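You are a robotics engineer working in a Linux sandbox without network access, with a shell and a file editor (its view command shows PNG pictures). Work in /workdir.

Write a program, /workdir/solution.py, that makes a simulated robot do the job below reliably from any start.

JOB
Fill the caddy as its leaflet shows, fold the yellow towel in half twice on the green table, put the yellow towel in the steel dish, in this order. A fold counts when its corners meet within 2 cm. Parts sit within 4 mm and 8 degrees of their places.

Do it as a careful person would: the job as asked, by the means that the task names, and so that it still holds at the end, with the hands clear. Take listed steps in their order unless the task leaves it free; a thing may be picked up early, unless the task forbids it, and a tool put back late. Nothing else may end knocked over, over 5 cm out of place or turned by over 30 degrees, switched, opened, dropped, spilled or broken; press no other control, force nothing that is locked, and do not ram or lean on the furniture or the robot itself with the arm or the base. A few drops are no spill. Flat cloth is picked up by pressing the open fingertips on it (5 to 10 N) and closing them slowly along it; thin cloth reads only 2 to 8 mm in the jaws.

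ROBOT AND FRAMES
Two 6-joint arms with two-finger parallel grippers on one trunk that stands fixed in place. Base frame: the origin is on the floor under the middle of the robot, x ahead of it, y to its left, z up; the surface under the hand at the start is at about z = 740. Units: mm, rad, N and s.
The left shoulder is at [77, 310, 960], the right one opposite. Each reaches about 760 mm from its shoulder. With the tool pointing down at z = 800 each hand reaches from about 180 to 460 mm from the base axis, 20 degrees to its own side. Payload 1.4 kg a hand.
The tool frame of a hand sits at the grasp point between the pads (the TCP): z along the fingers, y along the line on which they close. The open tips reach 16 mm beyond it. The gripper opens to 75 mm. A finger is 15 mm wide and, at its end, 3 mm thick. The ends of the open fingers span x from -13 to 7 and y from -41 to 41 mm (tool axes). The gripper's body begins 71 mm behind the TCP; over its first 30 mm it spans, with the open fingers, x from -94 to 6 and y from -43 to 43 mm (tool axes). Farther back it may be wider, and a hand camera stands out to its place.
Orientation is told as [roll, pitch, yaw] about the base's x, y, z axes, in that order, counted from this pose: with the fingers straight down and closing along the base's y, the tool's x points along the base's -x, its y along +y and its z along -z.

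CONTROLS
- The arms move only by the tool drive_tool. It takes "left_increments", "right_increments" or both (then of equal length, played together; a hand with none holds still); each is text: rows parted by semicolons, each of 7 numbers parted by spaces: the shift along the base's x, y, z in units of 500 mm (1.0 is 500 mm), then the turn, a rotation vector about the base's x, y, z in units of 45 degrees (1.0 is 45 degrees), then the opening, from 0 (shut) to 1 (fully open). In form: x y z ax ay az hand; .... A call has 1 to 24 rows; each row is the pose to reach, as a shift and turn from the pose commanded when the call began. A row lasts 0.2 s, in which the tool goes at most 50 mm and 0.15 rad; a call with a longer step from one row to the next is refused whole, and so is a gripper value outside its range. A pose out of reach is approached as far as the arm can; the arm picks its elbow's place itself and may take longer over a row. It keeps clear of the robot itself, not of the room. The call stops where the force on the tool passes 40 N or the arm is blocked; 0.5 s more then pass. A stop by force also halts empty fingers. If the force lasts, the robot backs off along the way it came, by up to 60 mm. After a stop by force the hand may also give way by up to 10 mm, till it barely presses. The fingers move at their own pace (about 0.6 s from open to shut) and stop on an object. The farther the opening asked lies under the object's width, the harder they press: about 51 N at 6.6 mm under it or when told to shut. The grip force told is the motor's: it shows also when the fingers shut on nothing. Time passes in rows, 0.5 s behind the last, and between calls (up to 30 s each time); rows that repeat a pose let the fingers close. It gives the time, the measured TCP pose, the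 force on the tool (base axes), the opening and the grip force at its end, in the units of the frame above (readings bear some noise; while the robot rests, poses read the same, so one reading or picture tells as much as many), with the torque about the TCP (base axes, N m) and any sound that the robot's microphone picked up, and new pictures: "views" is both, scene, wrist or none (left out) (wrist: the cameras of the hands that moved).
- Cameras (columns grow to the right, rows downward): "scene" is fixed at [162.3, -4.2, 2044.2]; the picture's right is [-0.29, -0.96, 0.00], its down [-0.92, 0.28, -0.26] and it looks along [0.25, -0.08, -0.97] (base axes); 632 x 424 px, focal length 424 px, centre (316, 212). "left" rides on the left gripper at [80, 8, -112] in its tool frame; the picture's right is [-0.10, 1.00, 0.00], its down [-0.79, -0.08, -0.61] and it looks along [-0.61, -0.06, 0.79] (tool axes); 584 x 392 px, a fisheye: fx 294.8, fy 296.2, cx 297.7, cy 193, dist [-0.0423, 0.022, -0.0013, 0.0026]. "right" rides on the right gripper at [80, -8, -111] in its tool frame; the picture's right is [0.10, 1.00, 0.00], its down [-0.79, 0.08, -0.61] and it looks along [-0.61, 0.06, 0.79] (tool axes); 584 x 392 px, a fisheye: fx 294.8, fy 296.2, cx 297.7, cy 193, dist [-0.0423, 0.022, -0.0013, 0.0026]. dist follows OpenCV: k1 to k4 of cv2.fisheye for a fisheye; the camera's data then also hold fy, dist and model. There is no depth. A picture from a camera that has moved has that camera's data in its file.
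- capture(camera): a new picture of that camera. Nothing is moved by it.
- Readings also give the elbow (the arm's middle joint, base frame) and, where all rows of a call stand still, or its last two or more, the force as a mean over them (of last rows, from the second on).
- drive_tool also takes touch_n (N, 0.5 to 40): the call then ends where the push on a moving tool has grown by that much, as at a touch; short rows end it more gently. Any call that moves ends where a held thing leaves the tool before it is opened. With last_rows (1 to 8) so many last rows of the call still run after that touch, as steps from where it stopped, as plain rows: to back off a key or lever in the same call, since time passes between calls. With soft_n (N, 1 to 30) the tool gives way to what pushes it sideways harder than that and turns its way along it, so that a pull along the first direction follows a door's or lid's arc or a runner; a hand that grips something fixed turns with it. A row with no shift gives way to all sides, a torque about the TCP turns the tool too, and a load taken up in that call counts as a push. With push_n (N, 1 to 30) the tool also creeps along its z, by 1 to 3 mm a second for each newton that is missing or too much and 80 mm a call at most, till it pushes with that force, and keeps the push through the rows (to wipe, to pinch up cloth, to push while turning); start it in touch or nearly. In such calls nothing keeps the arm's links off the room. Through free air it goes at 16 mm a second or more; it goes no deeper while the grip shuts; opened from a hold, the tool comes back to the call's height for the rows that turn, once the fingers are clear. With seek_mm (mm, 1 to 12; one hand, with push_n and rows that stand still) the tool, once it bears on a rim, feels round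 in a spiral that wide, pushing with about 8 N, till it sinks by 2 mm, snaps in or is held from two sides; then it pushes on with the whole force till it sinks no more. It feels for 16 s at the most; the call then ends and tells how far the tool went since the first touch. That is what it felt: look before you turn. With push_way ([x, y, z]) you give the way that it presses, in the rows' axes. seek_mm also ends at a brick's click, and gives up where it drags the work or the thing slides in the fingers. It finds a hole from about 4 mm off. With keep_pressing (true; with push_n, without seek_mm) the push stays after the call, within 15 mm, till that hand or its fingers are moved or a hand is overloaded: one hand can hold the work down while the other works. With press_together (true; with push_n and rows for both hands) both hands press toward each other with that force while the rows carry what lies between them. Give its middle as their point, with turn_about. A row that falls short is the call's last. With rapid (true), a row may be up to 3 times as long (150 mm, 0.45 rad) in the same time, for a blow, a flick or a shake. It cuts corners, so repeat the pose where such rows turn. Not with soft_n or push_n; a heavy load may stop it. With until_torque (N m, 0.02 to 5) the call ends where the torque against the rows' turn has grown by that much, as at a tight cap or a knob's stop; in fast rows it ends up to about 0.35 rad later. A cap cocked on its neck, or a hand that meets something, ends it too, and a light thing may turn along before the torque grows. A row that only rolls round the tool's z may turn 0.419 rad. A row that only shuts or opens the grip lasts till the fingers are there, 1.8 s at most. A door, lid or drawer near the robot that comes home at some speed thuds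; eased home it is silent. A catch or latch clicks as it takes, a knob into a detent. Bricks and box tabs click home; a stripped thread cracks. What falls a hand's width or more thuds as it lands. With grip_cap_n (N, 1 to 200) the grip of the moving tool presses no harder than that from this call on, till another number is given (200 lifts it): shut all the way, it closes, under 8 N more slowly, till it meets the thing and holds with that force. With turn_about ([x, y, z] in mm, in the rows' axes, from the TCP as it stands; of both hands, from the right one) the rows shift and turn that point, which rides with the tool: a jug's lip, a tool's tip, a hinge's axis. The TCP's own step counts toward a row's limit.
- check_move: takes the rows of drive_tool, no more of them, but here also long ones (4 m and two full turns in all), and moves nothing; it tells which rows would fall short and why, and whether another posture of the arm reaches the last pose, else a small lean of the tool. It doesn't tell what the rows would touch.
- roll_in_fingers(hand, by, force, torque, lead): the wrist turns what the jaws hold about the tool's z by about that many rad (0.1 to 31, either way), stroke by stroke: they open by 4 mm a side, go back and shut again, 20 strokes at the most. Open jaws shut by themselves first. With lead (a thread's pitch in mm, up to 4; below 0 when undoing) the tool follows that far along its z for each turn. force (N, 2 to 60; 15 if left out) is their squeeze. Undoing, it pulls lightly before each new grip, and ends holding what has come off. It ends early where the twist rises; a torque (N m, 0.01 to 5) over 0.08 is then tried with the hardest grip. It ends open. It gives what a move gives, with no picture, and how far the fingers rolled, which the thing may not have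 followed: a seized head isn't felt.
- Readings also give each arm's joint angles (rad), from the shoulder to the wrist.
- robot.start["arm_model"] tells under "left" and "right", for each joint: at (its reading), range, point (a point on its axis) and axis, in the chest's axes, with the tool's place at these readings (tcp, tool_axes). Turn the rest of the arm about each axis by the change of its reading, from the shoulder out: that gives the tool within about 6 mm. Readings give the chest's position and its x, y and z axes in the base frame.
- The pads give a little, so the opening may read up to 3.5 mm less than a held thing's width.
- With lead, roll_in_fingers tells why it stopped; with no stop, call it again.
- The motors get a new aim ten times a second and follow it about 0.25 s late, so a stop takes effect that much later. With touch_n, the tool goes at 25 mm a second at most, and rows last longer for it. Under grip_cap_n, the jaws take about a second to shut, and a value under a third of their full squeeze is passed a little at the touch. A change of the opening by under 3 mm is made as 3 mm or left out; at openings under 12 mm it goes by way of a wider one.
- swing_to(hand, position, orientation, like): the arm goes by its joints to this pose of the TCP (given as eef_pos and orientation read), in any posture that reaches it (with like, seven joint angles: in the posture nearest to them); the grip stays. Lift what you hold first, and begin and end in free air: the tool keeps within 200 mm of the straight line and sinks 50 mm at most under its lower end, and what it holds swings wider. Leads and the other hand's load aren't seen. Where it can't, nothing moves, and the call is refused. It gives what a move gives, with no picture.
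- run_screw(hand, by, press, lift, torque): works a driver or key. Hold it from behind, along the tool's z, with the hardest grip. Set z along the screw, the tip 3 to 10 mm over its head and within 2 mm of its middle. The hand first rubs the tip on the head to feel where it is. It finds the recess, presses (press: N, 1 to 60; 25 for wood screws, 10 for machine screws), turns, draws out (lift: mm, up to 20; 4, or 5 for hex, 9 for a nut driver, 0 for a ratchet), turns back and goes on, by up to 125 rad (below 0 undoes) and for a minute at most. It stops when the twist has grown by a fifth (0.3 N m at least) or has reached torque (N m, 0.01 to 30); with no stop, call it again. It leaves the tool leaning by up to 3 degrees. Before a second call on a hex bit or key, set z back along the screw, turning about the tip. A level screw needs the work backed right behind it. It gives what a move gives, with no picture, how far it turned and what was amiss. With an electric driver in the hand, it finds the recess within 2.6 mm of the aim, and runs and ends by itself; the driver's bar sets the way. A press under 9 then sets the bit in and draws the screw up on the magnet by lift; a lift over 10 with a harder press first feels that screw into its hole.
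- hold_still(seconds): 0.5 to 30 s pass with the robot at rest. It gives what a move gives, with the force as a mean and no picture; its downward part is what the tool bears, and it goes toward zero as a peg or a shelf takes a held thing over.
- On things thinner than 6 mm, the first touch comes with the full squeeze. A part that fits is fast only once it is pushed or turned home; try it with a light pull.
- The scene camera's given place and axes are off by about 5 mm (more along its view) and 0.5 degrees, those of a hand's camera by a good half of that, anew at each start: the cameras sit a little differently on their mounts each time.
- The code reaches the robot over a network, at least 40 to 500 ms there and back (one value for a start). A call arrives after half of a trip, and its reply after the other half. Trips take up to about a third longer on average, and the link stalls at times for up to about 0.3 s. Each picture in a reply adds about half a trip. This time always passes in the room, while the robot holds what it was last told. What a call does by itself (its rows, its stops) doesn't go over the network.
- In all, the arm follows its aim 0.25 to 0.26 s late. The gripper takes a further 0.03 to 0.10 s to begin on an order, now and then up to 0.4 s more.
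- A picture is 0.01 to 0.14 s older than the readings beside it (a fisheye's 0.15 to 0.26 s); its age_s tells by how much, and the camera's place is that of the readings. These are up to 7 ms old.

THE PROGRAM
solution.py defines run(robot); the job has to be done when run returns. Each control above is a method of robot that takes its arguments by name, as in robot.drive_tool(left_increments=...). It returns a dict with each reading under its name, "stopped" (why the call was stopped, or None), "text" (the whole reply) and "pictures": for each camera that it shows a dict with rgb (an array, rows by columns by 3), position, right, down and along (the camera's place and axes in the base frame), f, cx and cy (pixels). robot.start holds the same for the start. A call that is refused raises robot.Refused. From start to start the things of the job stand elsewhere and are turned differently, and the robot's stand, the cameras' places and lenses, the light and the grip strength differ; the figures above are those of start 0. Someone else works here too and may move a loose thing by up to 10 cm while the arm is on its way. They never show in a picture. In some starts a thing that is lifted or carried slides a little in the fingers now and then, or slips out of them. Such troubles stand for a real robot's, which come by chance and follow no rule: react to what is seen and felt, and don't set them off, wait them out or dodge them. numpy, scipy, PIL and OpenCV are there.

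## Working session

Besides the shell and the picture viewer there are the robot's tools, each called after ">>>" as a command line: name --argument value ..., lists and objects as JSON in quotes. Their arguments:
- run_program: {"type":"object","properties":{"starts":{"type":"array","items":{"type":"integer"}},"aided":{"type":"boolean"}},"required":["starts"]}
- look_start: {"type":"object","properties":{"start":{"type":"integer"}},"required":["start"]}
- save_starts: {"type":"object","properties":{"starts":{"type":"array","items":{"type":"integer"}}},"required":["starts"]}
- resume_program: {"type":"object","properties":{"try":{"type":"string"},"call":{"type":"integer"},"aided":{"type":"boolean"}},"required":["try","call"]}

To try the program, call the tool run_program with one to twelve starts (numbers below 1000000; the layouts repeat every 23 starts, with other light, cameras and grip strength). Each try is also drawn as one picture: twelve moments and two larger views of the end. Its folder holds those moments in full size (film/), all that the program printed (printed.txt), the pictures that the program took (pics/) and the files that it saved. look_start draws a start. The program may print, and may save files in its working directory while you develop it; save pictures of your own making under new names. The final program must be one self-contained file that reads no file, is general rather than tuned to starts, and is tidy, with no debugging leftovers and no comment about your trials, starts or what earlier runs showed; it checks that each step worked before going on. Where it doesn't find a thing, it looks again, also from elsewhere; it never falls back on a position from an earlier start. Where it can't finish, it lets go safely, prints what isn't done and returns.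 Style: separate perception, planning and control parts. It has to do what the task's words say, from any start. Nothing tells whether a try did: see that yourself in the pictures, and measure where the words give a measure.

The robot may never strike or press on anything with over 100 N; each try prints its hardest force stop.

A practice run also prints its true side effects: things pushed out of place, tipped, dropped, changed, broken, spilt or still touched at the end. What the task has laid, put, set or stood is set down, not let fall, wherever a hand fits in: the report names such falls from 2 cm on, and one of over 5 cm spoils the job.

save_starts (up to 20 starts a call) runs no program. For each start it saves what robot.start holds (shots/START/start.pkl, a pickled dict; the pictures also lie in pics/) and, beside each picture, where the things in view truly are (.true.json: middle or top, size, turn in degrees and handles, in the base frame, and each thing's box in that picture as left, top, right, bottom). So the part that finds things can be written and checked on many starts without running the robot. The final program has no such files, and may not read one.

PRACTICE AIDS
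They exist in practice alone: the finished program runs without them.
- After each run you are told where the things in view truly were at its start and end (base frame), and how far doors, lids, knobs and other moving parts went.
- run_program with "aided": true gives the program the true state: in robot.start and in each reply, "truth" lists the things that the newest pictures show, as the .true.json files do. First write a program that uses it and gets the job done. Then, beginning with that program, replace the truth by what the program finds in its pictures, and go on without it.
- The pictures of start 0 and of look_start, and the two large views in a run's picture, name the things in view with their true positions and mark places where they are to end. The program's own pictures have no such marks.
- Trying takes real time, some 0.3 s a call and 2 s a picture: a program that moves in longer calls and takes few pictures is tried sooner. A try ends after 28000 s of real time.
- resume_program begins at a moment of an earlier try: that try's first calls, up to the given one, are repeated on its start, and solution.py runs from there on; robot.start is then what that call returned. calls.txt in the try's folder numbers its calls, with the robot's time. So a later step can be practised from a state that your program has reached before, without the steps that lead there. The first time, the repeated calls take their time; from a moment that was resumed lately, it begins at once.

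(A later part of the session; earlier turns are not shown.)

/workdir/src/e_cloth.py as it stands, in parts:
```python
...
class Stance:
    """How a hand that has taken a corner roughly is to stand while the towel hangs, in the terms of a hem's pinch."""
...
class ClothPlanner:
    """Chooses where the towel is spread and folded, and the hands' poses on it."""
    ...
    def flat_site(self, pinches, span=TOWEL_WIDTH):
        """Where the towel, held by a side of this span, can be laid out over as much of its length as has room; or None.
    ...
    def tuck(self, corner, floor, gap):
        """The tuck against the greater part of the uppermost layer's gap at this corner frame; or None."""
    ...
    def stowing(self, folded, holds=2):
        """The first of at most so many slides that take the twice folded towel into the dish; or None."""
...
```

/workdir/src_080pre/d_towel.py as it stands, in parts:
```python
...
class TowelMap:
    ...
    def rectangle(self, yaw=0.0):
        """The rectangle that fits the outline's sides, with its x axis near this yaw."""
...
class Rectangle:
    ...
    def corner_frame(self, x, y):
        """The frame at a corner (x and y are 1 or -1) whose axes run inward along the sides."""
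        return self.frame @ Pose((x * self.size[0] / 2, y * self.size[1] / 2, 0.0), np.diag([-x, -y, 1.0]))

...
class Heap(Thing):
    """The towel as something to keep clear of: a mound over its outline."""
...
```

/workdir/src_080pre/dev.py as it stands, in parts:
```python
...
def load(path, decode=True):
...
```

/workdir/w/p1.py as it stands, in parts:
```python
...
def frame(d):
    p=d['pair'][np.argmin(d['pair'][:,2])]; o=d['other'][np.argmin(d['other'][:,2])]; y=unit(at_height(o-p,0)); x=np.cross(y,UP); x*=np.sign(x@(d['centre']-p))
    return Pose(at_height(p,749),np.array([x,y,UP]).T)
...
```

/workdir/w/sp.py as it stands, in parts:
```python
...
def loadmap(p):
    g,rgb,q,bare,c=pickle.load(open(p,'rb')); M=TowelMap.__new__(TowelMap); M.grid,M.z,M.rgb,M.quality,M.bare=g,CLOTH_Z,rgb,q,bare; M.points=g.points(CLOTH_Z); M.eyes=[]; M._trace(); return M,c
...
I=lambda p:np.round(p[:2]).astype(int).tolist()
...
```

```bash
cd /workdir; cat src/m0.py | head -50; cat src/f_rig.py | sed -n 43,163p; cat w/sp.py | head -30
```

```text
from a_geom import *
class Arm:
    def __init__(self, side, start):
        self.side=side; self.kin=Kinematics(start['arm_model'][side],np.array(start['chest position']))
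        self.read(start); self.aim=self.pose; self.opening=1.0
    def read(self,r):
        s=self.side
        self.pose=Pose(r[s+'_eef_pos'],Rotation.from_euler('xyz',r[s+'_orientation']).as_matrix()@FINGERS_DOWN)
        self.q=np.array(r[s+'_joint angles'])[list(Kinematics.MOVING)]
        self.force=np.array(r[s+'_wrist_force']); self.width=r[s+'_grip_width']
class Motion:
    def __init__(self,robot):
        self.robot=robot; self.arms={s:Arm(s,robot.start) for s in SIDES}
    def take(self,r):
        for a in self.arms.values(): a.read(r)
        return r
    def drive(self,paths,openings=None,**opt):
        openings=openings or {}
        n=max(len(p) for p in paths.values())
        views=opt.pop('views','none')
        for k in range(0,n,24):
            kw={}
            for s,p in paths.items():
                a=self.arms[s]; rows=[]
                for i in range(k,min(n,k+24)):
                    P=p[min(i,len(p)-1)]; t=a.aim.twist_to(P)
                    g=openings.get(s,a.opening); g=g[min(i,len(g)-1)] if hasattr(g,'__len__') else g
                    rows.append(' '.join(f'{v:.5f}' for v in list(t[:3]/500)+list(t[3:]/(math.pi/4))+[g]))
                kw[s+'_increments']='; '.join(rows); a.aim=P; a.opening=g
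            r=self.take(self.robot.drive_tool(views=views if k+24>=n else 'none',**kw,**opt))
            if r['stopped'] or 'out of reach' in r['text']:
                print('STOP',r['stopped'],[l for l in r['text'].split('\n') if 'reach' in l])
                for s in paths: self.arms[s].aim=self.arms[s].pose
                break
        return r
    def line(self,a,b,step=40,turn=0.12):
        t=a.twist_to(b); n=max(1,math.ceil(max(np.linalg.norm(t[:3])/step,np.linalg.norm(t[3:])/turn)))
        return [a.toward(b,(i+1)/n) for i in range(n)]
    def go(self,goals,step=40,turn=0.12,rest=0,**opt):
        paths={}
        for s,g in goals.items():
            cur=self.arms[s].aim; p=[]
            for w in (g if isinstance(g,list) else [g]):
                p+=self.line(cur,w,step,turn); cur=w
            paths[s]=p+[cur]*rest
        return self.drive(paths,**opt)
class Rig:
    """Drives the robot: turns true poses into rows, follows the commands and takes pictures."""

    def __init__(self, robot):
        self.robot = robot
        self.arms = {side: Arm(side, robot.start) for side in SIDES}
        self.kinematics = {side: arm.kinematics for side, arm in self.arms.items()}
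        self.calibration = Calibration(self.kinematics)
        self.reply, self.at_rest = robot.start, True
        for side, arm in self.arms.items():
            view = View(side, robot.start["pictures"][side], arm.read, arm.q, arm.width)
            self.calibration.mounts[side] = measure_mount([view], arm.nominal_mount)

    def hand(self, side):
        """Where the hand truly is."""
        return self.calibration.true_tool(side, self.arms[side].read, self.arms[side].q)

    def drive(self, paths, openings=None, **options):
        """Play commanded poses (and openings in mm) row by row; tells whether all rows ran."""
        openings = openings or {}
        count = max(len(rows) for rows in (*paths.values(), *openings.values()))
        for first in range(0, count, MOST_ROWS):
            arguments, ends = {}, {}
            for side in {*paths, *openings}:
                arm = self.arms[side]
                path, widths = paths.get(side, [arm.aim]), openings.get(side, [arm.opening])
                rows = []
                for k in range(first, min(count, first + MOST_ROWS)):
                    pose, width = path[min(k, len(path) - 1)], widths[min(k, len(widths) - 1)]
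                    twist = arm.aim.twist_to(pose)
                    numbers = [*twist[:3] / 500, *twist[3:] / (math.pi / 4), np.clip(width / FULL_OPENING, 0, 1)]
                    rows.append(" ".join(f"{number:.5f}" for number in numbers))
                arguments[f"{side}_increments"] = "; ".join(rows)
                ends[arm] = pose, width
            try:
                self.take(self.robot.drive_tool(views="none", **arguments, **options))
            except self.robot.Refused as refusal:
                raise Trouble(f"a move was refused ({refusal})") from refusal
            done = self.reply["stopped"] is None and "out of reach" not in self.reply["text"]
            for arm, (pose, width) in ends.items():
                arm.aim, arm.opening, arm.aim_is_exact = pose if done else arm.read, width, done and arm.aim_is_exact
            if not done:
                note('cut', self.reply['stopped'], [line[:160] for line in self.reply['text'].split('\n') if 'out of reach' in line][:1])
                return False
        return True

    def renew_aim(self, side):
        """In free air, give the arm its aim anew if a call that ended early has left that in doubt."""
        arm = self.arms[side]
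        if arm.aim_is_exact:
            return
        angles = Rotation.from_matrix(arm.aim.R @ FINGERS_DOWN.T).as_euler("xyz")
        note('renew', side, arm.aim.twist_to(arm.read) * [1, 1, 1, 57, 57, 57])
        try:
            self.take(self.robot.swing_to(hand=side, position=arm.aim.p.tolist(), orientation=angles.tolist(),
                                          like=[float(angle) for angle in self.reply[f"{side}_joint angles"]]))
        except self.robot.Refused:
            note('refused')
            return
        note('renewed', side, arm.aim.twist_to(arm.read) * [1, 1, 1, 57, 57, 57], self.reply['stopped'])
        arm.aim_is_exact = self.reply["stopped"] is None

    def take(self, reply):
        self.reply, self.at_rest = reply, False
        for arm in self.arms.values():
            arm.take(reply)

    def follow(self, ways, step=45.0, turn=0.13, rest=1, openings=None, **options):
        """Move the hands through true poses on straight lines; all hands pass their n-th pose together."""
        paths = {side: [] for side in ways}
        for k in range(max(len(way) for way in ways.values())):
            legs = {}
            for side, way in ways.items():
                start = paths[side][-1] if paths[side] else self.arms[side].aim
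                legs[side] = (start, self.calibration.reading_for(side, way[min(k, len(way) - 1)]))
            count = max(len(straight(start, end, step, turn)) for start, end in legs.values())
            for side, (start, end) in legs.items():
                paths[side] += [start.toward(end, (n + 1) / count) for n in range(count)]
        return self.drive({side: path + path[-1:] * rest for side, path in paths.items()}, openings, **options)

    def move(self, side, *way, opening=None, **options):
        return self.follow({side: way}, openings=None if opening is None else {side: [opening]}, **options)

    def play(self, side, poses, openings=None):
        """Move the hand through true poses, one a row."""
        path = [self.calibration.reading_for(side, pose) for pose in poses]
        return self.drive({side: straight(self.arms[side].aim, path[0]) + path[1:]}, openings and {side: openings})

    def nudge(self, twists, step=20.0, rest=1, **options):
        """Shift the commands by these twists, whatever they were."""
        paths = {side: straight(self.arms[side].aim, self.arms[side].aim.nudged(twist), step, 0.1)
                 for side, twist in twists.items()}
        return self.drive({side: path + path[-1:] * rest for side, path in paths.items()}, **options)

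    def settle(self, goals, tolerance=0.6, rounds=3):
        """Correct the commands until the hands rest at these true poses."""
        for _ in range(rounds):
            misses = {side: self.hand(side).twist_to(goal) for side, goal in goals.items()}
            misses = {side: miss for side, miss in misses.items()
                      if max(np.linalg.norm(miss[:3]), 60 * np.linalg.norm(miss[3:])) > tolerance}
            if not misses or not self.nudge(misses):
                break

    def grip(self, openings, rows=4, **options):
        """Bring the fingers to these openings (mm) evenly over so many rows."""
        ramps = {side: list(np.linspace(self.arms[side].opening, width, rows + 1)[1:])
                 for side, width in openings.items()}
        return self.drive({}, ramps, **options)

    def picture(self, side):
        """A new view from the resting hand, placed by the arm's model."""
        if not self.at_rest:
            self.take(self.robot.hold_still(seconds=0.5))
            self.at_rest = True
        arm = self.arms[side]
        picture = self.robot.capture(camera=side)["pictures"][side]
        read = Camera(picture).pose @ arm.nominal_mount.inverse()
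        view = View(side, picture, read, arm.kinematics.inverse(read)[0], arm.width)
        view.mask_hand(self.calibration.mounts[side])
        self.calibration.place(view)
        return view
"""offline spreading plans on saved maps: sp.py RUNGLOB [afresh]"""
import sys,os,glob,time; sys.path.insert(0,'/workdir/w'); sys.path.insert(0,'/workdir/src'); os.makedirs('/tmp/rp',exist_ok=True); os.chdir('/tmp/rp')
from x2 import *
def loadmap(p):
    g,rgb,q,bare,c=pickle.load(open(p,'rb')); M=TowelMap.__new__(TowelMap); M.grid,M.z,M.rgb,M.quality,M.bare=g,CLOTH_Z,rgb,q,bare; M.points=g.points(CLOTH_Z); M.eyes=[]; M._trace(); return M,c
def loadop(run,n=None):
    fs=sorted(glob.glob(f'{run}/state_r*.pkl')); fs=[f for f in fs if n is None or int(f[-7:-4])<=n]
    if fs: return pickle.load(open(fs[-1],'rb'))[0]
    op=pickle.load(open(f'{run}/state_caddy.pkl','rb'))[0]; wedge(op); C=ClothPlanner(op.space); y=C.caddy_berth(); cal=op.calibration
    if y>cal.caddy.p[1]: cal.state[cal.CADDY][1]=y; op.scene.follow_caddy()
    return op
I=lambda p:np.round(p[:2]).astype(int).tolist()
def tell(m,C):
    if m is None: return 'NONE'
    if isinstance(m,Haul): return f'haul {m.side}'
    if isinstance(m,Pair):
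        s=C.flat_site(m.stances); return 'pair '+' '.join(f'{I(p.corner.point)} y{p.yaw:.1f}' for p in m.pinches.values())+f' site {s and (I(s[0].p),s[1][-1][0])}'
    return f"{'tug' if m.partner is not None else 'drag'} {m.pinch.side} {I(m.pinch.corner.point)}->{I(m.way[-1].p)} n{len(m.way)}"
if __name__=='__main__':
  for run in sorted(glob.glob('/workdir/runs/'+sys.argv[1])):
    for p in sorted(glob.glob(run+'/top_*_hems.png'))[:int(sys.argv[2])]:
        n=int(p.split('top_')[1][:3]); M,c=loadmap(f'{run}/map_{n:03d}.pkl'); op=loadop(run,n); C=ClothPlanner(op.space); op.scene.things['towel']=Heap(M); op.space.arms={}; t=time.time()
        print(run[-7:],n,'area %.2f'%(M.area/278/385),'hems',[(I(h.left.point),I(h.right.point),''.join(f[0] for f in h.flat)) for h in M.hems()],tell(first_found(C.spreading_moves(M,None,0 if p==sorted(glob.glob(run+"/top_*_hems.png"))[0] else 1)),C),'%.0fs'%(time.time()-t),flush=True)
```

```bash
cd /workdir; sed -n 1,235p src/e_cloth.py
```

```text
from e_transfer import *  # build: drop

# ======================================================================================
# Planning: pinching, dragging and folding cloth
# ======================================================================================
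SIGHT_DISTANCE = 90.0
OUTWARD = {"left": 1.0, "right": -1.0}
INWARD_HEM = {"left": "ahead", "right": "behind"}
# Dragged by a corner, the bulk of the cloth follows this far behind, with the short hem at this angle to it.
TRAIL, TRAIL_ANGLE = 200.0, 0.6


def polyline(points, spacing):
    """Points along the straight lines through these, at most `spacing` apart, without the first one."""
    return np.vstack([np.linspace(start, end, 2 + int(np.linalg.norm(end - start) / spacing))[1:]
                      for start, end in zip(points[:-1], points[1:])])


def trail(path, bulk, length=TRAIL):
    """Where the bulk of the cloth is while it is drawn along the path."""
    places = []
    for point in path:
        bulk = point + (bulk - point) * min(1.0, length / (np.linalg.norm(bulk - point) + 1e-6))
        places.append(bulk)
    return np.array(places)


def first_found(choices):
    return next((choice for choice in choices if choice is not None), None)


class Grasp:
    """A way to pinch so many layers: the fingers' opening and push, and how far the outer tip stands beyond the edge.

    If it does, it stands on the table and turns the edge up; else both tips gather a ridge.
    """

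    def __init__(self, layers, opening, out, force, inset=None):
        self.layers, self.opening, self.out, self.force = layers, opening, out, force
        inner = LAYER * layers * 0.55
        self.height, self.cant = (inner / 2, math.asin(inner / opening)) if out > 0.0 else (1.0 + LAYER * (layers - 1), 0.0)
        self.inset = inset or 8.0 + 8.0 * layers
        self.least = 2.6 * layers - 1.4


# By layers, in the order in which they are tried.
BY_EDGE = {1: [Grasp(1, 40.0, 10.0, 7.0), Grasp(1, 48.0, 10.0, 8.0), Grasp(1, 52.0, 12.0, 10.0)],
           2: [Grasp(2, 48.0, 10.0, 11.0, 42.0), Grasp(2, 52.0, 12.0, 12.0, 42.0), Grasp(2, 58.0, 12.0, 13.0, 42.0)]}
BY_SPINE = [Grasp(3, opening, 8.0, force, TWICE_FOLDED[0] / 2) for opening, force in ((52.0, 10.0), (56.0, 12.0), (60.0, 14.0))]
FROM_TOP = [Grasp(1, 40.0, -8.0, 6.0), Grasp(1, 48.0, -8.0, 7.0), Grasp(1, 56.0, -8.0, 8.0)]
WELL_INSIDE = [Grasp(1, 40.0, -20.0, 6.0, 32.0), Grasp(1, 50.0, -20.0, 7.5, 32.0)]
# By the layers that are to stay below: the upper one of two, or the upper two of four.
UPPER_HALF = {1: [Grasp(1, opening, -12.0, force, 28.0) for opening, force in ((40.0, 5.0), (36.0, 3.0), (44.0, 6.5))],
              2: [Grasp(2, opening, -12.0, force, 70.0) for opening, force in ((44.0, 6.0), (50.0, 8.0))]}
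# A ridge of a single layer reads no more than this, and an edge no more than that.
SINGLE_RIDGE, SINGLE_EDGE = 7.2, 5.0


def grasp_lists(corner):
    """The series of grasps by which the corner may be taken, the best first."""
    if corner.under:
        return [UPPER_HALF[corner.under]]
    return [BY_EDGE[1][:1] + FROM_TOP] * int(corner.flaw < FLAT_FLAW) + [FROM_TOP, WELL_INSIDE]


class Pinch:
    """Two fingertips that close across a corner's hem "ahead" or "behind", by the first of these grasps.

    The hand looks along that hem (sense 1) or back (sense -1), turned by `toe` and with its tips tilted by `tilt`.
    """

    def __init__(self, side, corner, hem, grasps, sense=1.0, tilt=0.0, toe=0.0, rim=CLOTH_Z):
        self.side, self.corner, self.hem, self.grasps, self.grasp = side, corner, hem, grasps, grasps[0]
        self.sense, self.tilt, self.toe, self.rim, self.opening = sense, tilt, toe, rim, grasps[0].opening
        along, beside = (corner.ahead, corner.behind) if hem == "ahead" else (corner.behind, corner.ahead)
        inward, depth = unit(beside - (beside @ along) * along), self.opening - self.grasp.out
        self.yaw, self.across = bearing(sense * along) + toe, rot_z(toe) @ inward
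        self.cant = self.grasp.cant * np.sign(np.cross(heading(self.yaw), inward)[2])
        slant = np.clip((beside @ along) / max(beside @ inward, 0.1), 0.0, 0.5)
        self.exact, self.within = self.grasp.out > 0.0 and corner.flaw < 1.8, ["dish"] * (corner.under > 1)
        self.inset = self.grasp.inset + depth * slant + self.opening / 2 * abs(math.sin(toe))
        self.point = at_height(corner.point + self.inset * along + (depth - self.opening / 2) * inward,
                               TABLE_Z + self.grasp.height + LAYER * corner.under)

    def anew(self, corner, grasps, more_tilt=0.0):
        return Pinch(self.side, corner, self.hem, grasps, self.sense, self.tilt + more_tilt, self.toe, self.rim)


def hem_pinch(side, corner):
    """One of the two pinches that hold a hem: the hands face each other, tilted and toed out to make room."""
    tilt, toe = (0.15, 0.0) if side == "left" else (0.3, -0.3)
    return Pinch(side, corner, INWARD_HEM[side], BY_EDGE[1] + FROM_TOP[:2], 1.0, tilt, toe)


class Scoop:
    """A leaning hand that shuts on an edge of the cloth, from below and above. The frame's x runs inward from the edge."""

    OPENING, CANT = 52.0, 0.6
    START = np.array([OPENING / 2 * math.cos(CANT), 0.0, 3.0 + (OPENING / 2 + 2.5) * math.sin(CANT)])
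    END = np.array([OPENING * math.cos(CANT) - 4.0, 0.0, 8.0])

    def __init__(self, side, edge, pose):
        self.side, self.edge, self.pose, self.slide = side, edge, pose, edge.R @ (self.END - self.START)


# The held hem's way, as (ahead, height) from the line on which the corners are to meet: the towel hangs free,
# its lower half is draped on the table, and the hem comes back over it.
HANG, DRAPE, OVER = (-30.0, 400.0), ((15.0, 365.0), (112.0, 273.0), (243.0, 135.0)), ((177.0, 119.0), (115.0, 92.0))
# So much of the cloth falls beyond the fingers that let go of a hem.
STUB = 17.0
# In the second fold the inner layer gains this much on the outer one. The hem is laid askew in the first to allow for half of it.
INNER_GAIN = 26.5
SKEW = Pose((0.0, -7.5, 0.0), rot_z(10.0 / TOWEL_LENGTH))


class Page:
    """The second fold: the left side of the once folded towel is turned over onto its right side, like a page.

    The right hand has that side by the hems and the left one farther on. They lean apart to make room, and past
    the top the left one lets go. Stops are (across, height, the right hand's cant) from the corner that stays.
    """

    HOLDS = {"right": 46.0, "left": 165.0}
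    RISING, FALLING = ((232.0, 75.0, 0.3), (175.0, 128.0, 0.3)), ((120.0, 120.0, 0.45), (80.0, 92.0, 0.7))
    LAYING = ((40.0, 52.0, 0.9), (23.0, 24.0, 0.9))

    def __init__(self, planner, folded):
        self.planner, self.base = planner, Pose(at_height(folded.corner(-1, -1).point, TABLE_Z), folded.frame.R)
        self.pinch = Pinch("right", folded.corner(-1, 1), "behind", BY_EDGE[2], rim=CLOTH_Z + LAYER / 2)
        edge = self.base @ Pose((self.HOLDS["left"], folded.size[1] + 5.0, 0.0), rot_z(-math.pi / 2))
        self.scoop = Scoop("left", edge, self.hand("left", edge.to_world(Scoop.START), -Scoop.CANT, Scoop.OPENING))

    def hand(self, side, point, cant, opening=36.0):
        pose = self.planner.hand_at(side, point, bearing(self.base.R[:, 0]), cant=cant, most=0.4)
        return pose if self.planner.free(side, pose, opening) else None

    def at(self, side, across, height, cant):
        return self.hand(side, self.base.to_world((self.HOLDS[side], across, height)), cant)

    def both(self, across, height, cant):
        """The two hands at a stop, or None."""
        for more in np.arange(0.0, 0.5, 0.05):
            hands = {"right": self.at("right", across, height, cant + more / 2),
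                     "left": self.at("left", across, height, -Scoop.CANT - more)}
            if None not in hands.values() and self.planner.apart(hands, 36.0 if height < 100.0 > across else 5.0):
                return hands
        return None

    def is_feasible(self):
        return bool(self.scoop.pose and self.planner.pinch_hand(self.pinch) and all(self.at("right", *stop) for stop in self.LAYING)
                    and all(self.both(*stop) for stop in self.FALLING + self.RISING))

    def result(self):
        return Rectangle(self.base @ Pose((*TWICE_FOLDED / 2, CLOTH_Z - TABLE_Z), np.eye(3)), TWICE_FOLDED)


class Drag:
    """A corner's way over the table, as the poses of the hand that has pinched it.

    With `partner`, the hand keeps its hold, and the hem's other corner is expected there.
    """

    def __init__(self, pinch, way, cost=0.0, partner=None):
        self.pinch, self.way, self.cost, self.partner = pinch, way, cost, partner
        self.point = pinch.point


# The twice folded towel is drawn by its spine, which is held this far from the opposite side (its tail) and this high.
# It can go straight ahead and turn about its tail, or more exactly about a pivot behind that.
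# The spine passes the dish's rim through these stops (ahead, height, lean): the hand leans back by as much as
# the tail droops, else the upper layers would creep forward.
SLIDE_ARM, SLIDE_PIVOT, SLIDE_HEIGHT, STACK_HEIGHT = 116.0, 155.0, 20.0, 19.0
ENTRY = ((-45.0, 45.0, 0.45), (5.0, 64.0, 0.75), (45.0, 58.0, 0.8), (70.0, 38.0, 0.8), (95.0, 20.0, 0.8), (128.0, 15.0, 0.7),
         (163.0, 14.0, 0.0))


def tail_of(folded):
    """The frame on the table at the middle of the twice folded towel's open side, with x toward its spine."""
    return Pose(at_height(folded.frame.to_world((0.0, -folded.size[1] / 2, 0.0)), TABLE_Z), folded.frame.R @ rot_z(math.pi / 2))


def with_tail(tail):
    return Rectangle(tail @ Pose((TWICE_FOLDED[1] / 2, 0.0, CLOTH_Z - TABLE_Z), rot_z(-math.pi / 2)), TWICE_FOLDED)


class Slide:
    """The twice folded towel's way, as the poses of the hand that has pinched its spine; it may end short of the dish."""

    def __init__(self, pinch, way, result, complete):
        self.pinch, self.way, self.result, self.complete = pinch, way, result, complete


class Tuck:
    """Two fingertips that close on a corner of the stack from this opening, by this stroke.

    The outer one pins the lower layers where they show, and the inner one wipes the uppermost toward it.
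    """

    def __init__(self, corner, pose, opening, stroke, edge):
        self.corner, self.pose, self.opening, self.stroke, self.edge = corner, pose, opening, stroke, edge


class Haul:
    """The heap's way over the table, as the first and last pose of the hand that has its middle."""

    def __init__(self, side, first, last):
        self.side, self.first, self.last, self.point = side, first, last, first.p


class Stance:
    """How a hand that has taken a corner roughly is to stand while the towel hangs, in the terms of a hem's pinch."""

    def __init__(self, inset, toe):
        self.inset, self.toe, self.tilt, self.opening, self.exact = inset, toe, 0.0, 0.0, False


class Pair:
    """Two corners that the hands take at once to lay the towel out: the pinch and the stance of each hand."""

    def __init__(self, pinches, stances):
        self.pinches, self.stances = pinches, stances
        self.point = np.mean([pinch.point for pinch in pinches.values()], axis=0)


class ClothPlanner:
    """Chooses where the towel is spread and folded, and the hands' poses on it."""

    def __init__(self, space):
        self.space, self.scene = space, space.scene

    def caddy_berth(self):
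        """The least y of the caddy's middle that leaves room for the towel."""
        return min(270.0, self.scene.calibration.table.p[1] + TABLE_HALF[1] - CADDY_HALF[0] - 30.0)

    def front(self):
```

```bash
cd /workdir; sed -n 252,590p src/e_cloth.py
```

```text
        """The hand with its fingertips at the point, tilted as much more as it takes to reach there and `rise` higher.

        Without `lean` it tilts about the line on which the fingers close, so that both tips stay level.
        None if `most` is not enough.
        """
        azimuth = self.space.kinematics[side].azimuth(point)
        for more in np.arange(0.0, most + 0.01, 0.05):
            axes = (rot(-more * heading(azimuth + math.pi / 2)) @ hand_axes(yaw, tilt, cant) if lean
                    else hand_axes(yaw, tilt + more * np.sign(math.cos(yaw - azimuth)), cant))
            pose = tip_pose(point, axes)
            if self.space.reaches(side, pose, 0.12) and self.space.reaches(side, pose.shifted(rise * UP), 0.08):
                return pose
        return None

    def free(self, side, pose, opening, *ignore):
        return pose is not None and self.space.clearance(side, pose, opening, ignore=("towel", "arm", *ignore)) > 6.0

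    def pinch_hand(self, pinch):
        """The hand's pose for the pinch, or None."""
        pose = self.hand_at(pinch.side, pinch.point, pinch.yaw, pinch.tilt, 45.0, most=max(0.7 - pinch.tilt, 0.0), cant=pinch.cant)
        return pose if self.free(pinch.side, pose, pinch.opening, *pinch.within) else None

    def pinches(self, side, corner, tilts=(0.0,)):
        """The pinches by which the hand can take the corner, each with the hand's pose."""
        for hem, sense, tilt in itertools.product(("ahead", "behind"), (1.0, -1.0), tilts):
            options = (Pinch(side, corner, hem, grasps, sense, tilt) for grasps in grasp_lists(corner))
            yield from itertools.islice(((pinch, pose) for pinch in options if (pose := self.pinch_hand(pinch))), 1)

    def beside(self, pinch):
        """The pinch, tilted as much more as it takes to keep clear of the other hand, and the hand's pose for it; or None."""
        for more in np.arange(0.0, 0.26, 0.05):
            tilted = pinch.anew(pinch.corner, pinch.grasps, more)
            pose = self.pinch_hand(tilted)
            if pose and self.space.clearance(pinch.side, pose, pinch.opening, ignore=("towel", *pinch.within)) > 5.0:
                return tilted, pose
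        return None

    def sighting(self, side, pose, opening):
        """A pose a little way back from this one, from which the hand's camera shows what the fingers will touch; or None."""
        sign = np.sign(wrap(self.space.kinematics[side].azimuth(pose.p) - bearing(-pose.R[:, 0])))
        for turn, far in itertools.product((0.0, 0.15, 0.3, -0.15), (SIGHT_DISTANCE, 0.75 * SIGHT_DISTANCE)):
            axes = rot_z(sign * turn) @ pose.R
            back = Pose(pose.p - far * axes[:, 2], axes)
            back = self.space.lifted(side, back, back.p[2])
            if back and np.linalg.norm(back.p - pose.p) < 1.3 * far and self.space.clearance(side, back, opening, ignore=("towel",)) > 3.0:
                return back
        return None

    def apart(self, hands, opening):
        return self.space.gap(*(self.space.balls(side, pose, opening) for side, pose in hands.items())) > 18.0

    # ---- Spreading ----

    def drag_way(self, pinch, path, turns, down):
        """The hand's poses that take the pinched corner along the path, turned by these angles, and maybe down; or None."""
        way, grasp = [], pinch.point + 10.0 * pinch.across - pinch.corner.point
        heights = np.where(self.scene.things["dish"].distance(path + 5.0 * UP) < 70.0, 60.0, 38.0)
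        for point, turn, height in zip(path, turns, heights):
            last = down and len(way) == len(path) - 1
            point = at_height(point + rot_z(turn) @ grasp, CLOTH_Z + (0.0 if last else height))
            level = self.hand_at(pinch.side, point, pinch.yaw + turn, rise=45.0, most=0.7) if last else None
            way.append(level or self.hand_at(pinch.side, point, pinch.yaw + turn, rise=45.0, lean=True, most=0.7))
            if not self.free(pinch.side, way[-1], pinch.opening):
                return None
        return way

    def drag_by(self, pinch, path, inwards, down=True):
        """The drag by this pinch along the path, with the cloth about toward `inwards` from the corner; or None."""
        turns = np.unwrap([0.0] + [bearing(inward) - bearing(pinch.corner.inward) for inward in inwards])[1:]
        shares = np.arange(1, len(path) + 1) / len(path)
        first = self.pinch_hand(pinch)
        for slack in (0.0, 0.3, -0.3, 0.6, -0.6, 0.9, -0.9) if first is not None else ():
            way = self.drag_way(pinch, path, turns * np.minimum(3.0 * shares, 1.0) + slack * shares, down)
            if way is not None:
                return Drag(pinch, way, abs(slack) + 2.0 * tilt_of(first) + tilt_of(way[-1]) + 3.0 * abs(way[-1].R[2, 1]))
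        return None

    def drag(self, sides, corner, hem, path, inwards):
        """The best drag of the corner along the path, or None. A pinch across `hem` leaves the cloth flatter."""
        drags = filter(None, (self.drag_by(pinch, path, inwards) for side in sides for pinch, _ in self.pinches(side, corner)))
        return min(drags, key=lambda drag: drag.cost + 0.7 * (drag.pinch.hem != hem) - 0.03 * drag.pinch.grasp.out, default=None)

    def stretch(self, towel, corner, turns, least_room=-100.0):
        """The best drag that draws the corner out of the heap, so that its short hem straightens; or None.

        The pull is turned by one of these angles from the way straight out, away from the side on which that hem lies.
        The hem's other corner is to have `least_room` where it comes out.
        """
        hem, sign = ("ahead", -1.0) if towel.straight_run(corner, -1.0) > TOWEL_WIDTH + 20.0 else ("behind", 1.0)
        away = unit(corner.point - towel.middle)
        anchor = corner.point - 160.0 * (rot_z(0.7 * sign) @ away)
        choices = []
        for turn, length in itertools.product(turns, (150.0, 175.0, 200.0, 220.0, 240.0)):
            end = corner.point + length * (rot_z(sign * turn) @ away)
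            span, back = np.linalg.norm(end - anchor), unit(anchor - end)
            room = self.room(np.linspace(end, end + min(span, TOWEL_WIDTH) * back, 12)).min()
            reach = min(np.linalg.norm((end - kinematics.base)[:2]) for kinematics in self.space.kinematics.values())
            merit = min(span, 365.0) + 1.5 * min(room, 45.0) - 25.0 * abs(turn - 1.25) - 0.4 * max(reach - 580.0, 0.0)
            mate = end + 250.0 * (rot_z(0.8 * sign) @ unit(towel.middle - end))
            if room > 5.0 and reach < 670.0 and span > 325.0 and self.room(mate[None])[0] > least_room:
                choices.append((merit - 0.02 * length, end, rot_z(-sign * math.pi / 4) @ back))
        for side, (_, end, inward) in itertools.product(SIDES[::-1], sorted(choices, key=lambda choice: -choice[0])[:10]):
            path = polyline([corner.point, end], 60.0)
            drag = self.drag([side], corner, hem, path, [inward] * len(path))
            if drag is not None:
                return drag
        return None

    def haul(self, towel):
        """The haul that brings the heap before the robot; or None."""
        goal = self.front() + (20.0, -20.0, 0.0)
        for side in SIDES[::-1] if np.linalg.norm(goal - towel.middle) > 40.0 else ():
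            yaw = self.space.kinematics[side].azimuth(towel.middle)
            first = self.hand_at(side, towel.middle + 4.0 * UP, yaw, rise=70.0)
            last = first and self.hand_at(side, goal + 4.0 * UP, yaw, tilt_of(first), 70.0)
            if self.free(side, first, FULL_OPENING) and self.free(side, last, FULL_OPENING):
                return Haul(side, first, last)
        return None

    def align(self, towel, hem):
        """The drag that should leave the hem before the robot, slanting so that its trailing corner can be tugged; or None."""
        front, gaps, choices = self.front(), Heap(towel).gaps, []
        ends = [end for end in SIDES if end in hem.flat or getattr(hem, end).doubt < 0.5]
        vias = Grid((280.0, front[1] - 360.0), (640.0, front[1] + 280.0), 70.0).points(CLOTH_Z).reshape(-1, 3)
        for end, ahead, out, via in itertools.product(ends, (60.0, 120.0), (130.0, 190.0), [None, *vias[self.room(vias) > 50.0]]):
            corner, goal = getattr(hem, end), front + (ahead, OUTWARD[end] * out, 0.0)
            path = polyline([corner.point, goal] if via is None else [corner.point, via, goal], 50.0)
            bulk = trail(path, towel.middle)
            spans = np.linalg.norm(bulk - path, axis=1)
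            back = rot_z(-OUTWARD[end] * TRAIL_ANGLE) @ unit(bulk[-1] - goal)
            askew, partner = wrap(bearing(OUTWARD[end] * back) + 1.35 + 0.55 * OUTWARD[end]), goal + TOWEL_WIDTH * back
            cost = 100.0 * abs(askew) + 1.5 * max(150.0 - spans.min(), 0.0) + TRAIL - spans[-1] + 1.5 * len(path)
            cost += max(120.0 - self.room(bulk[1:]).min(initial=120.0), 0.0) + 0.7 * max(front[0] - partner[0], 0.0)
            cost += 0.2 * max(path[:, 0].max() - 520.0, 0.0) + 3.0 * max(40.0 - self.room(path).min(), 0.0)
            cost += 0.15 * np.sum(np.maximum(30.0 - towel.grid.lookup(gaps, path[1:4], 30.0), 0.0))
            over_cloth = towel.grid.lookup(gaps, path - (bulk - towel.middle), 30.0).min() < -45.0
            if np.linalg.norm(bulk[-1] - towel.middle) > 25.0 and spans.min() > 70.0 and not over_cloth:
                choices.append((cost, corner, INWARD_HEM[end], path, bulk - path))
        return first_found(self.drag(SIDES, *choice[1:]) for choice in sorted(choices, key=lambda choice: choice[0])[:15])

    def tugs(self, towel, hem, side):
        """Pulls on the hem's corner at this side, as (cost, path, the bulk's path, the other corner thereafter).

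        A corner that trails over the table comes to lie flat, so a bunched one has to be drawn along some way.
        """
        corner, mate, sign = getattr(hem, side), getattr(hem, other(side)), OUTWARD[side]
        out, flat = unit(corner.point - mate.point), other(side) in hem.flat and mate.flaw < 1.0
        beside = sign * wrap(bearing(towel.middle - corner.point) - bearing(-out))
        pulls = list(itertools.product(np.arange(0.0, 1.66, 0.15), np.arange(80.0, 381.0, 30.0)))
        for turn, length in [(0.0, max(TOWEL_WIDTH - hem.span, 5.0))] * flat + pulls:
            path = polyline([corner.point, corner.point + length * (rot_z(-sign * turn) @ out)], 50.0)
            bulk = trail(path, towel.middle)
            angle = beside + (TRAIL_ANGLE - beside) * min(length / 250.0, 1.0)
            back = -out if length < 70.0 else rot_z(-sign * angle) @ unit(bulk[-1] - path[-1])
            point = path[-1] + (TOWEL_WIDTH - 12.0) * back
            travel, askew = np.linalg.norm(point - mate.point), wrap(bearing(sign * back) + 1.25)
            cost = 0.1 * length + 40.0 * abs(askew) + 40.0 * corner.flaw
            cost += 0.0 if flat else max(160.0 - travel, 0.0) + 50.0 * abs(turn - 0.85)
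            cost += 0.5 * max(90.0 - self.room(bulk).min(), 0.0) + 0.3 * max(40.0 - self.room(path).min(), 0.0)
            cost += max(90.0 - self.room(point[None])[0], 0.0) + max(330.0 - point[0], 0.0)
            cost += 0.4 * max(np.linalg.norm((point - self.space.kinematics[other(side)].base)[:2]) - 480.0, 0.0)
            if abs(askew) < 0.8 and self.room(path, "dish").min() > 30.0 and (flat or travel > 90.0 and turn > 0.5):
                square = [-back, rot_z(sign * math.pi / 2) @ back][::int(-sign)]
                yield cost, path, bulk - path, Corner(point, *square, 0.0)

    def tug(self, towel, hem):
        """The drag by which one hand, holding on, brings the hem's other corner flat to the other hand; or None."""
        sides = [side for side in hem.flat if self.pinch_hand(hem_pinch(side, getattr(hem, side)))]
        choices = sorted(((*tug, side) for side in sides for tug in self.tugs(towel, hem, side)), key=lambda tug: tug[0])
        for cost, path, inwards, partner, side in choices[:25]:
            second = self.pinch_hand(hem_pinch(other(side), partner)) if cost < 200.0 else None
            drag = second and self.drag_by(hem_pinch(side, getattr(hem, side)), path, inwards, False)
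            if drag and self.apart({side: drag.way[-1], other(side): second}, 48.0):
                return Drag(drag.pinch, drag.way, cost, partner.point)
        return None

    def rough_holds(self, side, corner, line, inset=20.0):
        """The hand's ways to hold the corner at its end of a line from right to left, as (cost, pose, pinch, stance)."""
        holds = []
        for pinch, pose in self.pinches(side, corner, (0.0, 0.3)):
            turn = OUTWARD[side] * wrap(pinch.yaw - bearing(line) + math.pi / 2)
            kept = np.clip(turn, -0.8, 0.6)
            cost = tilt_of(pose) + 0.4 * abs(turn - kept) - 0.01 * pinch.grasp.out
            holds.append((cost, pose, pinch, Stance(inset, OUTWARD[side] * (math.pi / 2 + kept))))
        return sorted(holds, key=lambda hold: hold[0])

    def pair(self, corners, most_askew):
        """The best way for the hands to take these two corners at once; or None.

        Two of the cloth's own corners can be drawn a hem's length apart, and others only as far as they lie.
        """
        right, left = sorted(corners, key=lambda corner: corner.point[1])
        line, sure = left.point - right.point, max(left.doubt, right.doubt) < -0.5
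        if np.linalg.norm(line) < (95.0 if sure else 150.0) or abs(bearing(line) - math.pi / 2) > most_askew:
            return None
        inset = 20.0 if sure else max(20.0, (TOWEL_WIDTH - np.linalg.norm(line)) / 2)
        inset += UPPER_HALF[1][0].inset - 16.0 if left.under else 0.0
        options = itertools.product(self.rough_holds("left", left, line, inset), self.rough_holds("right", right, line, inset))
        for both in sorted(options, key=lambda both: both[0][0] + both[1][0]):
            poses, pinches, stances = (dict(zip(SIDES, part)) for part in list(zip(*both))[1:])
            if self.apart(poses, 48.0) and self.flat_site(stances):
                return Pair(pinches, stances)
        return None

    def spreading_moves(self, towel, left_at, drags):
        """Moves that bring a short hem nearer to being held at both ends, the most promising first; or None for each.

        The more `drags` there have been since the towel was last lifted, the sooner it is lifted again.
        """
        hems, tips, turns = towel.hems(left_at), towel.tips()[:4], np.arange(0.95, 1.6, 0.1)
        ends = [(hem.left, hem.right) for hem in hems if max(hem.left.flaw, hem.right.flaw) < BUNCHED_FLAW]
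        yield from (self.tug(towel, hem) for hem in hems)
        yield from (self.pair(corners, 0.9 if drags < 2 else 1.4) for corners in ends)
        yield from (self.align(towel, hem) for hem in hems if drags < 4)
        for corner in tips[:1] if towel.is_heap() and drags < 2 else ():
            yield self.stretch(towel, corner, turns, 5.0)
            yield self.haul(towel)
            yield self.stretch(towel, corner, turns)
        guesses = [(a.doubt + b.doubt + max(np.linalg.norm(a.point - b.point) - 290.0, 0.0) / 100.0, self.pair, (a, b), 1.4)
                   for a, b in itertools.combinations(tips, 2)]
        for corner in tips:
            guesses += [(corner.doubt + drags + 0.8, self.stretch, towel, corner, turns),
                        (corner.doubt + drags + 1.2, self.align, towel, Hem(corner, corner, ["left"])),
                        (corner.doubt + drags + 2.0, self.stretch, towel, corner, np.arange(-0.25, 2.1, 0.15))]
        for _, plan, *terms in sorted([*guesses, (3.0, self.haul, towel)], key=lambda guess: guess[0]):
            yield plan(*terms)

    # ---- Folding ----

    def hem_hands(self, pinches, line, span, ahead, height, lean=True):
        """The hands that hold a side of this span stretched, `ahead` of a line on the table and `height` above it; or None."""
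        hands = {}
        for side, pinch in pinches.items():
            point = line.to_world((ahead, OUTWARD[side] * (span / 2 - pinch.inset - 1.5), height))
            yaw = bearing(-OUTWARD[side] * line.R[:, 1]) + pinch.toe
            hands[side] = self.hand_at(side, point, yaw, pinch.tilt, 0.0 if lean else 45.0, lean, 1.1)
            if not self.free(side, hands[side], 0.0 if lean else pinch.opening):
                return None
        return hands if self.apart(hands, 10.0) else None

    def site(self, pinches, length, place, stops, suits=bool, span=TOWEL_WIDTH):
        """The line near `place` (x, y, yaw) from which the held cloth is to lie ahead over this length; or None.

        The hands have to reach the stops there, and the cloth as it will lie has to suit what follows.
        """
        steps = itertools.product((0.0, 20.0, -20.0, -40.0), np.arange(-120.0, 121.0, 20.0), (0.0, 0.1, -0.1, 0.2, -0.2))
        choices = []
        for step in steps:
            x, y, yaw = np.add(place, step)
            line = Pose((x, y, CLOTH_Z), rot_z(yaw))
            cloth = Rectangle(line.shifted(length / 2 * line.R[:, 0]), np.array([length, span]))
            room = self.room_for(cloth)
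            if room > 15.0:
                choices.append((np.linalg.norm(np.multiply(step, (1.5, 1.0, 250.0))) - 2.0 * min(room, 50.0), line, cloth))
        for _, line, cloth in sorted(choices, key=lambda choice: choice[0]):
            if all(self.hem_hands(pinches, line, span, *stop) for stop in stops) and suits(cloth):
                return line
        return None

    def fold_site(self, pinches):
        """The line on the table at which the first fold's corners are to meet; or None."""
        def suits(folded, play):
            pages = [Page(self, Rectangle(folded.frame.shifted(shift), folded.size)) for shift in play]
            return all(page.is_feasible() for page in pages)

        stops = [HANG, *DRAPE, *OVER, (0.0, 2.0, False), (55.0, 2.0, False)]
        plays = ([(0.0, 0.0, 0.0), (30.0, 10.0, 0.0), (30.0, -10.0, 0.0), (-15.0, 0.0, 0.0)], [(0.0, 0.0, 0.0)])
        return first_found(self.site(pinches, ONCE_FOLDED[0], (320.0, -70.0, 0.0), stops, lambda folded: suits(folded, play))
                           for play in plays)

    def flat_site(self, pinches, span=TOWEL_WIDTH):
        """Where the towel, held by a side of this span, can be laid out over as much of its length as has room; or None.

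        Gives the line that it will lie from, the span, and the held side's way.
        """
        less = (TOWEL_LENGTH - TOWEL_WIDTH) * (span > TOWEL_LENGTH - 45.0)
        for length in TOWEL_LENGTH - np.arange(less, 161.0, 40.0):
            way = [(ahead, height - less) for ahead, height in DRAPE if ahead < length - 40.0]
            way += [(length - 25.0, 40.0), (length + 5.0, 10.0)]
            line = self.site(pinches, length, (330.0, -70.0, 0.0), (HANG, *way), span=span)
            if line is not None:
                return line, span, way
        return None

    def turning_back(self, folded, from_dish):
        """The drag that opens the second fold, and takes the towel before the robot if it is in the dish; or None."""
        for pinch, _ in self.pinches("right", folded.corner(-1, -1, 2)):
            end = self.front() + (70.0, 110.0, 0.0) if from_dish else pinch.point + 225.0 * folded.frame.R[:, 1]
            way = [self.hand_at("right", at_height(pinch.point + share * (end - pinch.point), CLOTH_Z + height), pinch.yaw, lean=True)
                   for share, height in ((0.15, 70.0), (0.5, 115.0), (0.8, 70.0), (1.0, LAYER))]
            if pinch.hem == "ahead" and all(self.free("right", pose, pinch.opening) for pose in way):
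                return Drag(pinch, way)
        return None

    def tuck(self, corner, floor, gap):
        """The tuck against the greater part of the uppermost layer's gap at this corner frame; or None."""
        axis = int(np.argmax(gap))
        inward, along, opening = corner.R[:, axis], corner.R[:, 1 - axis], min(gap[axis] + 30.0, 65.0)
        point = at_height(corner.p + (gap[1 - axis] + 18.0) * along + (5.0 + opening / 2) * inward, floor + STACK_HEIGHT)
        cant = math.asin(LAYER / opening) * np.sign(np.cross(along, inward)[2])
        poses = (self.hand_at("right", point, bearing(sense * along), rise=45.0, most=0.6, cant=sense * cant) for sense in (1.0, -1.0))
        pose = min((pose for pose in poses if self.free("right", pose, opening, "dish")), key=tilt_of, default=None)
        return pose and Tuck(corner, pose, opening, min(gap[axis] + 3.0, 26.0), -np.sign(pose.R[:, 1] @ inward))

    # ---- Stowing ----

    def centring(self, folded):
        """The haul that slides the stack along the dish's floor to its middle; or None."""
        middle = self.scene.things["dish"].pose.p
        yaw = self.space.kinematics["right"].azimuth(middle)
        first, last = (self.hand_at("right", at_height(point, DISH_FLOOR + STACK_HEIGHT + LAYER / 2), yaw, rise=45.0)
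                       for point in (folded.frame.p, middle))
        return first and last and Haul("right", first, last)

    def gate(self):
        """The frame on the table at the middle of the dish's left rim, with x across the dish."""
        dish = self.scene.things["dish"].pose
        across = rot_z(wrap(2 * bearing(dish.R[:, 0])) / 2 - math.pi / 2)
        return Pose(at_height(dish.p - DISH_HALF[1] * across[:, 0], TABLE_Z), across)

    def tracks(self, folded):
        """Free ways for the twice folded towel to the dish's rim, as frames of its tail; the shortest first."""
        start, gate = tail_of(folded), self.gate()
        for forward, veer in [(0.0, 0.0), *itertools.product(np.arange(30.0, 211.0, 30.0), (0.0, 0.4, 0.8, 1.2))]:
            veered = start @ Pose(np.zeros(3), rot_z(veer))
            turning = veered @ Pose((forward, 0.0, 0.0), np.eye(3))
            goal = gate.to_world((max(gate.to_local(turning.p)[0] + 60.0, -folded.size[1] / 2), 0.0, 0.0))
            course = bearing(goal - turning.p)
            turns = np.linspace(0.0, wrap(course - bearing(veered.R[:, 0]) + 2.0) - 2.0, 4)
            stops = [start, veered, *(turning @ Pose(np.zeros(3), rot_z(turn)) for turn in turns), Pose(goal, rot_z(course))]
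            track = [tail for before, after in zip(stops, stops[1:]) for tail in straight(before, after, 25.0, 0.2)]
            bound = [tail.R[:, 0] @ gate.R[:, 0] > 0.6 for tail in track]
            if all(self.room_for(with_tail(tail), "table", *["dish"] * int(inbound)) > 5.0
                   for tail, inbound in zip(track[2:], bound[2:])):
                yield [tail for tail, inbound in zip(track, bound)
                       if not inbound or gate.to_local(tail.to_world((SLIDE_ARM, 0.0, 0.0)))[0] < ENTRY[0][0] - 10.0]

    def entry(self, folded, track):
        """The spine's stops over the rim, as (frame, lean); they swerve so that the trailing stack comes to lie straight."""
```

```bash
cd /workdir; cat > w/t32.py <<'EOF'
import sys; sys.path.insert(0,'/workdir/w')
from sp import *
import types
for run in sorted(glob.glob('/workdir/runs/076_*')):
    done=set()
    for f in sorted(glob.glob(run+'/state_r*.pkl')):
        op,n,truth,T=pickle.load(open(f,'rb'))
        if T.folds==2 and not T.stowed and not T.slides and 'a' not in done:
            maps=[p for p in sorted(glob.glob(run+'/map_*.pkl')) if int(p[-7:-4])>n]
            if not maps: continue
            done.add('a'); M,c=loadmap(maps[0]); F=M.rectangle(T.yaw); C=ClothPlanner(op.space); op.scene.things['towel']=Heap(M); op.space.arms={}; t=time.time()
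            s=C.stowing(F) or C.stowing(F,3); tk=C.tuck(F.corner_frame(-1,-1),TABLE_Z,np.array([5.,15.]))
            print(run[-7:],n,I(F.frame.p),s and (s.complete,len(s.way),[I(p.p) for p in s.way[-7::3]]),'tuck',bool(tk),'%.1fs'%(time.time()-t),flush=True)
        if not T.folds and 'b' not in done:
            done.add('b'); C=ClothPlanner(op.space); op.space.arms={}; t=time.time()
            st={k:Stance(16.,0. if k=='left' else -.3) for k in SIDES}
            print(run[-7:],'flat',[(sp,(lambda r:r and (I(r[0].p),r[2][-1][0]))(C.flat_site(st,sp))) for sp in (278.,330.,385.)],'%.1fs'%(time.time()-t),flush=True)
EOF
python w/t32.py
```

```text
start70 flat [(278.0, ([290, -170], np.float64(350.0))), (330.0, ([290, -170], np.float64(350.0))), (385.0, ([310, -90], np.float64(283.0)))] 0.3s
start70 539 [364, -128] (True, 28, [[389, -430], [390, -540], [381, -646]]) tuck True 0.1s
start71 flat [(278.0, ([330, -70], np.float64(390.0))), (330.0, ([310, -50], np.float64(390.0))), (385.0, ([330, -50], np.float64(283.0)))] 0.3s
start71 361 [388, -108] (True, 30, [[376, -236], [384, -345], [387, -452]]) tuck True 0.2s
start72 flat [(278.0, ([290, -190], np.float64(310.0))), (330.0, ([290, -110], np.float64(270.0))), (385.0, ([290, -130], np.float64(283.0)))] 0.4s
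start72 723 [420, -185] (True, 36, [[241, -485], [271, -594], [297, -698]]) tuck True 0.1s
start73 flat [(278.0, ([290, -90], np.float64(350.0))), (330.0, ([290, -90], np.float64(350.0))), (385.0, ([330, -70], np.float64(283.0)))] 0.6s
start73 362 [407, -120] (True, 29, [[359, -374], [378, -482], [394, -588]]) tuck True 0.1s
start74 flat [(278.0, ([290, -110], np.float64(350.0))), (330.0, ([290, -130], np.float64(350.0))), (385.0, ([330, -150], np.float64(283.0)))] 0.8s
start75 flat [(278.0, ([290, -110], np.float64(390.0))), (330.0, ([290, -110], np.float64(390.0))), (385.0, ([310, -90], np.float64(283.0)))] 0.7s
start75 503 [420, -116] (True, 32, [[293, -333], [322, -442], [349, -548]]) tuck True 0.2s
start76 flat [(278.0, ([290, -150], np.float64(390.0))), (330.0, ([290, -150], np.float64(390.0))), (385.0, ([330, -110], np.float64(283.0)))] 0.5s
start76 323 [403, -112] (True, 32, [[374, -429], [383, -539], [384, -644]]) tuck True 0.2s
start77 flat [(278.0, ([290, -170], np.float64(390.0))), (330.0, ([290, -190], np.float64(390.0))), (385.0, ([290, -90], np.float64(283.0)))] 1.9s
start78 flat [(278.0, ([290, -170], np.float64(310.0))), (330.0, ([290, -190], np.float64(310.0))), (385.0, ([290, -150], np.float64(283.0)))] 1.6s
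start79 flat [(278.0, ([290, -110], np.float64(390.0))), (330.0, ([310, -150], np.float64(390.0))), (385.0, ([330, -90], np.float64(283.0)))] 0.5s
start79 315 [422, -116] (True, 31, [[335, -328], [365, -437], [393, -542]]) tuck True 0.1s
start80 flat [(278.0, ([310, -70], np.float64(390.0))), (330.0, ([310, -70], np.float64(390.0))), (385.0, ([330, -70], np.float64(283.0)))] 0.3s
start80 648 [404, -112] (True, 27, [[473, -282], [455, -391], [424, -496]]) tuck True 0.2s
start81 flat [(278.0, ([290, -190], np.float64(390.0))), (330.0, ([290, -190], np.float64(390.0))), (385.0, ([330, -130], np.float64(283.0)))] 0.3s
start81 375 [406, -149] (True, 32, [[431, -470], [428, -579], [411, -683]]) tuck True 0.2s
```

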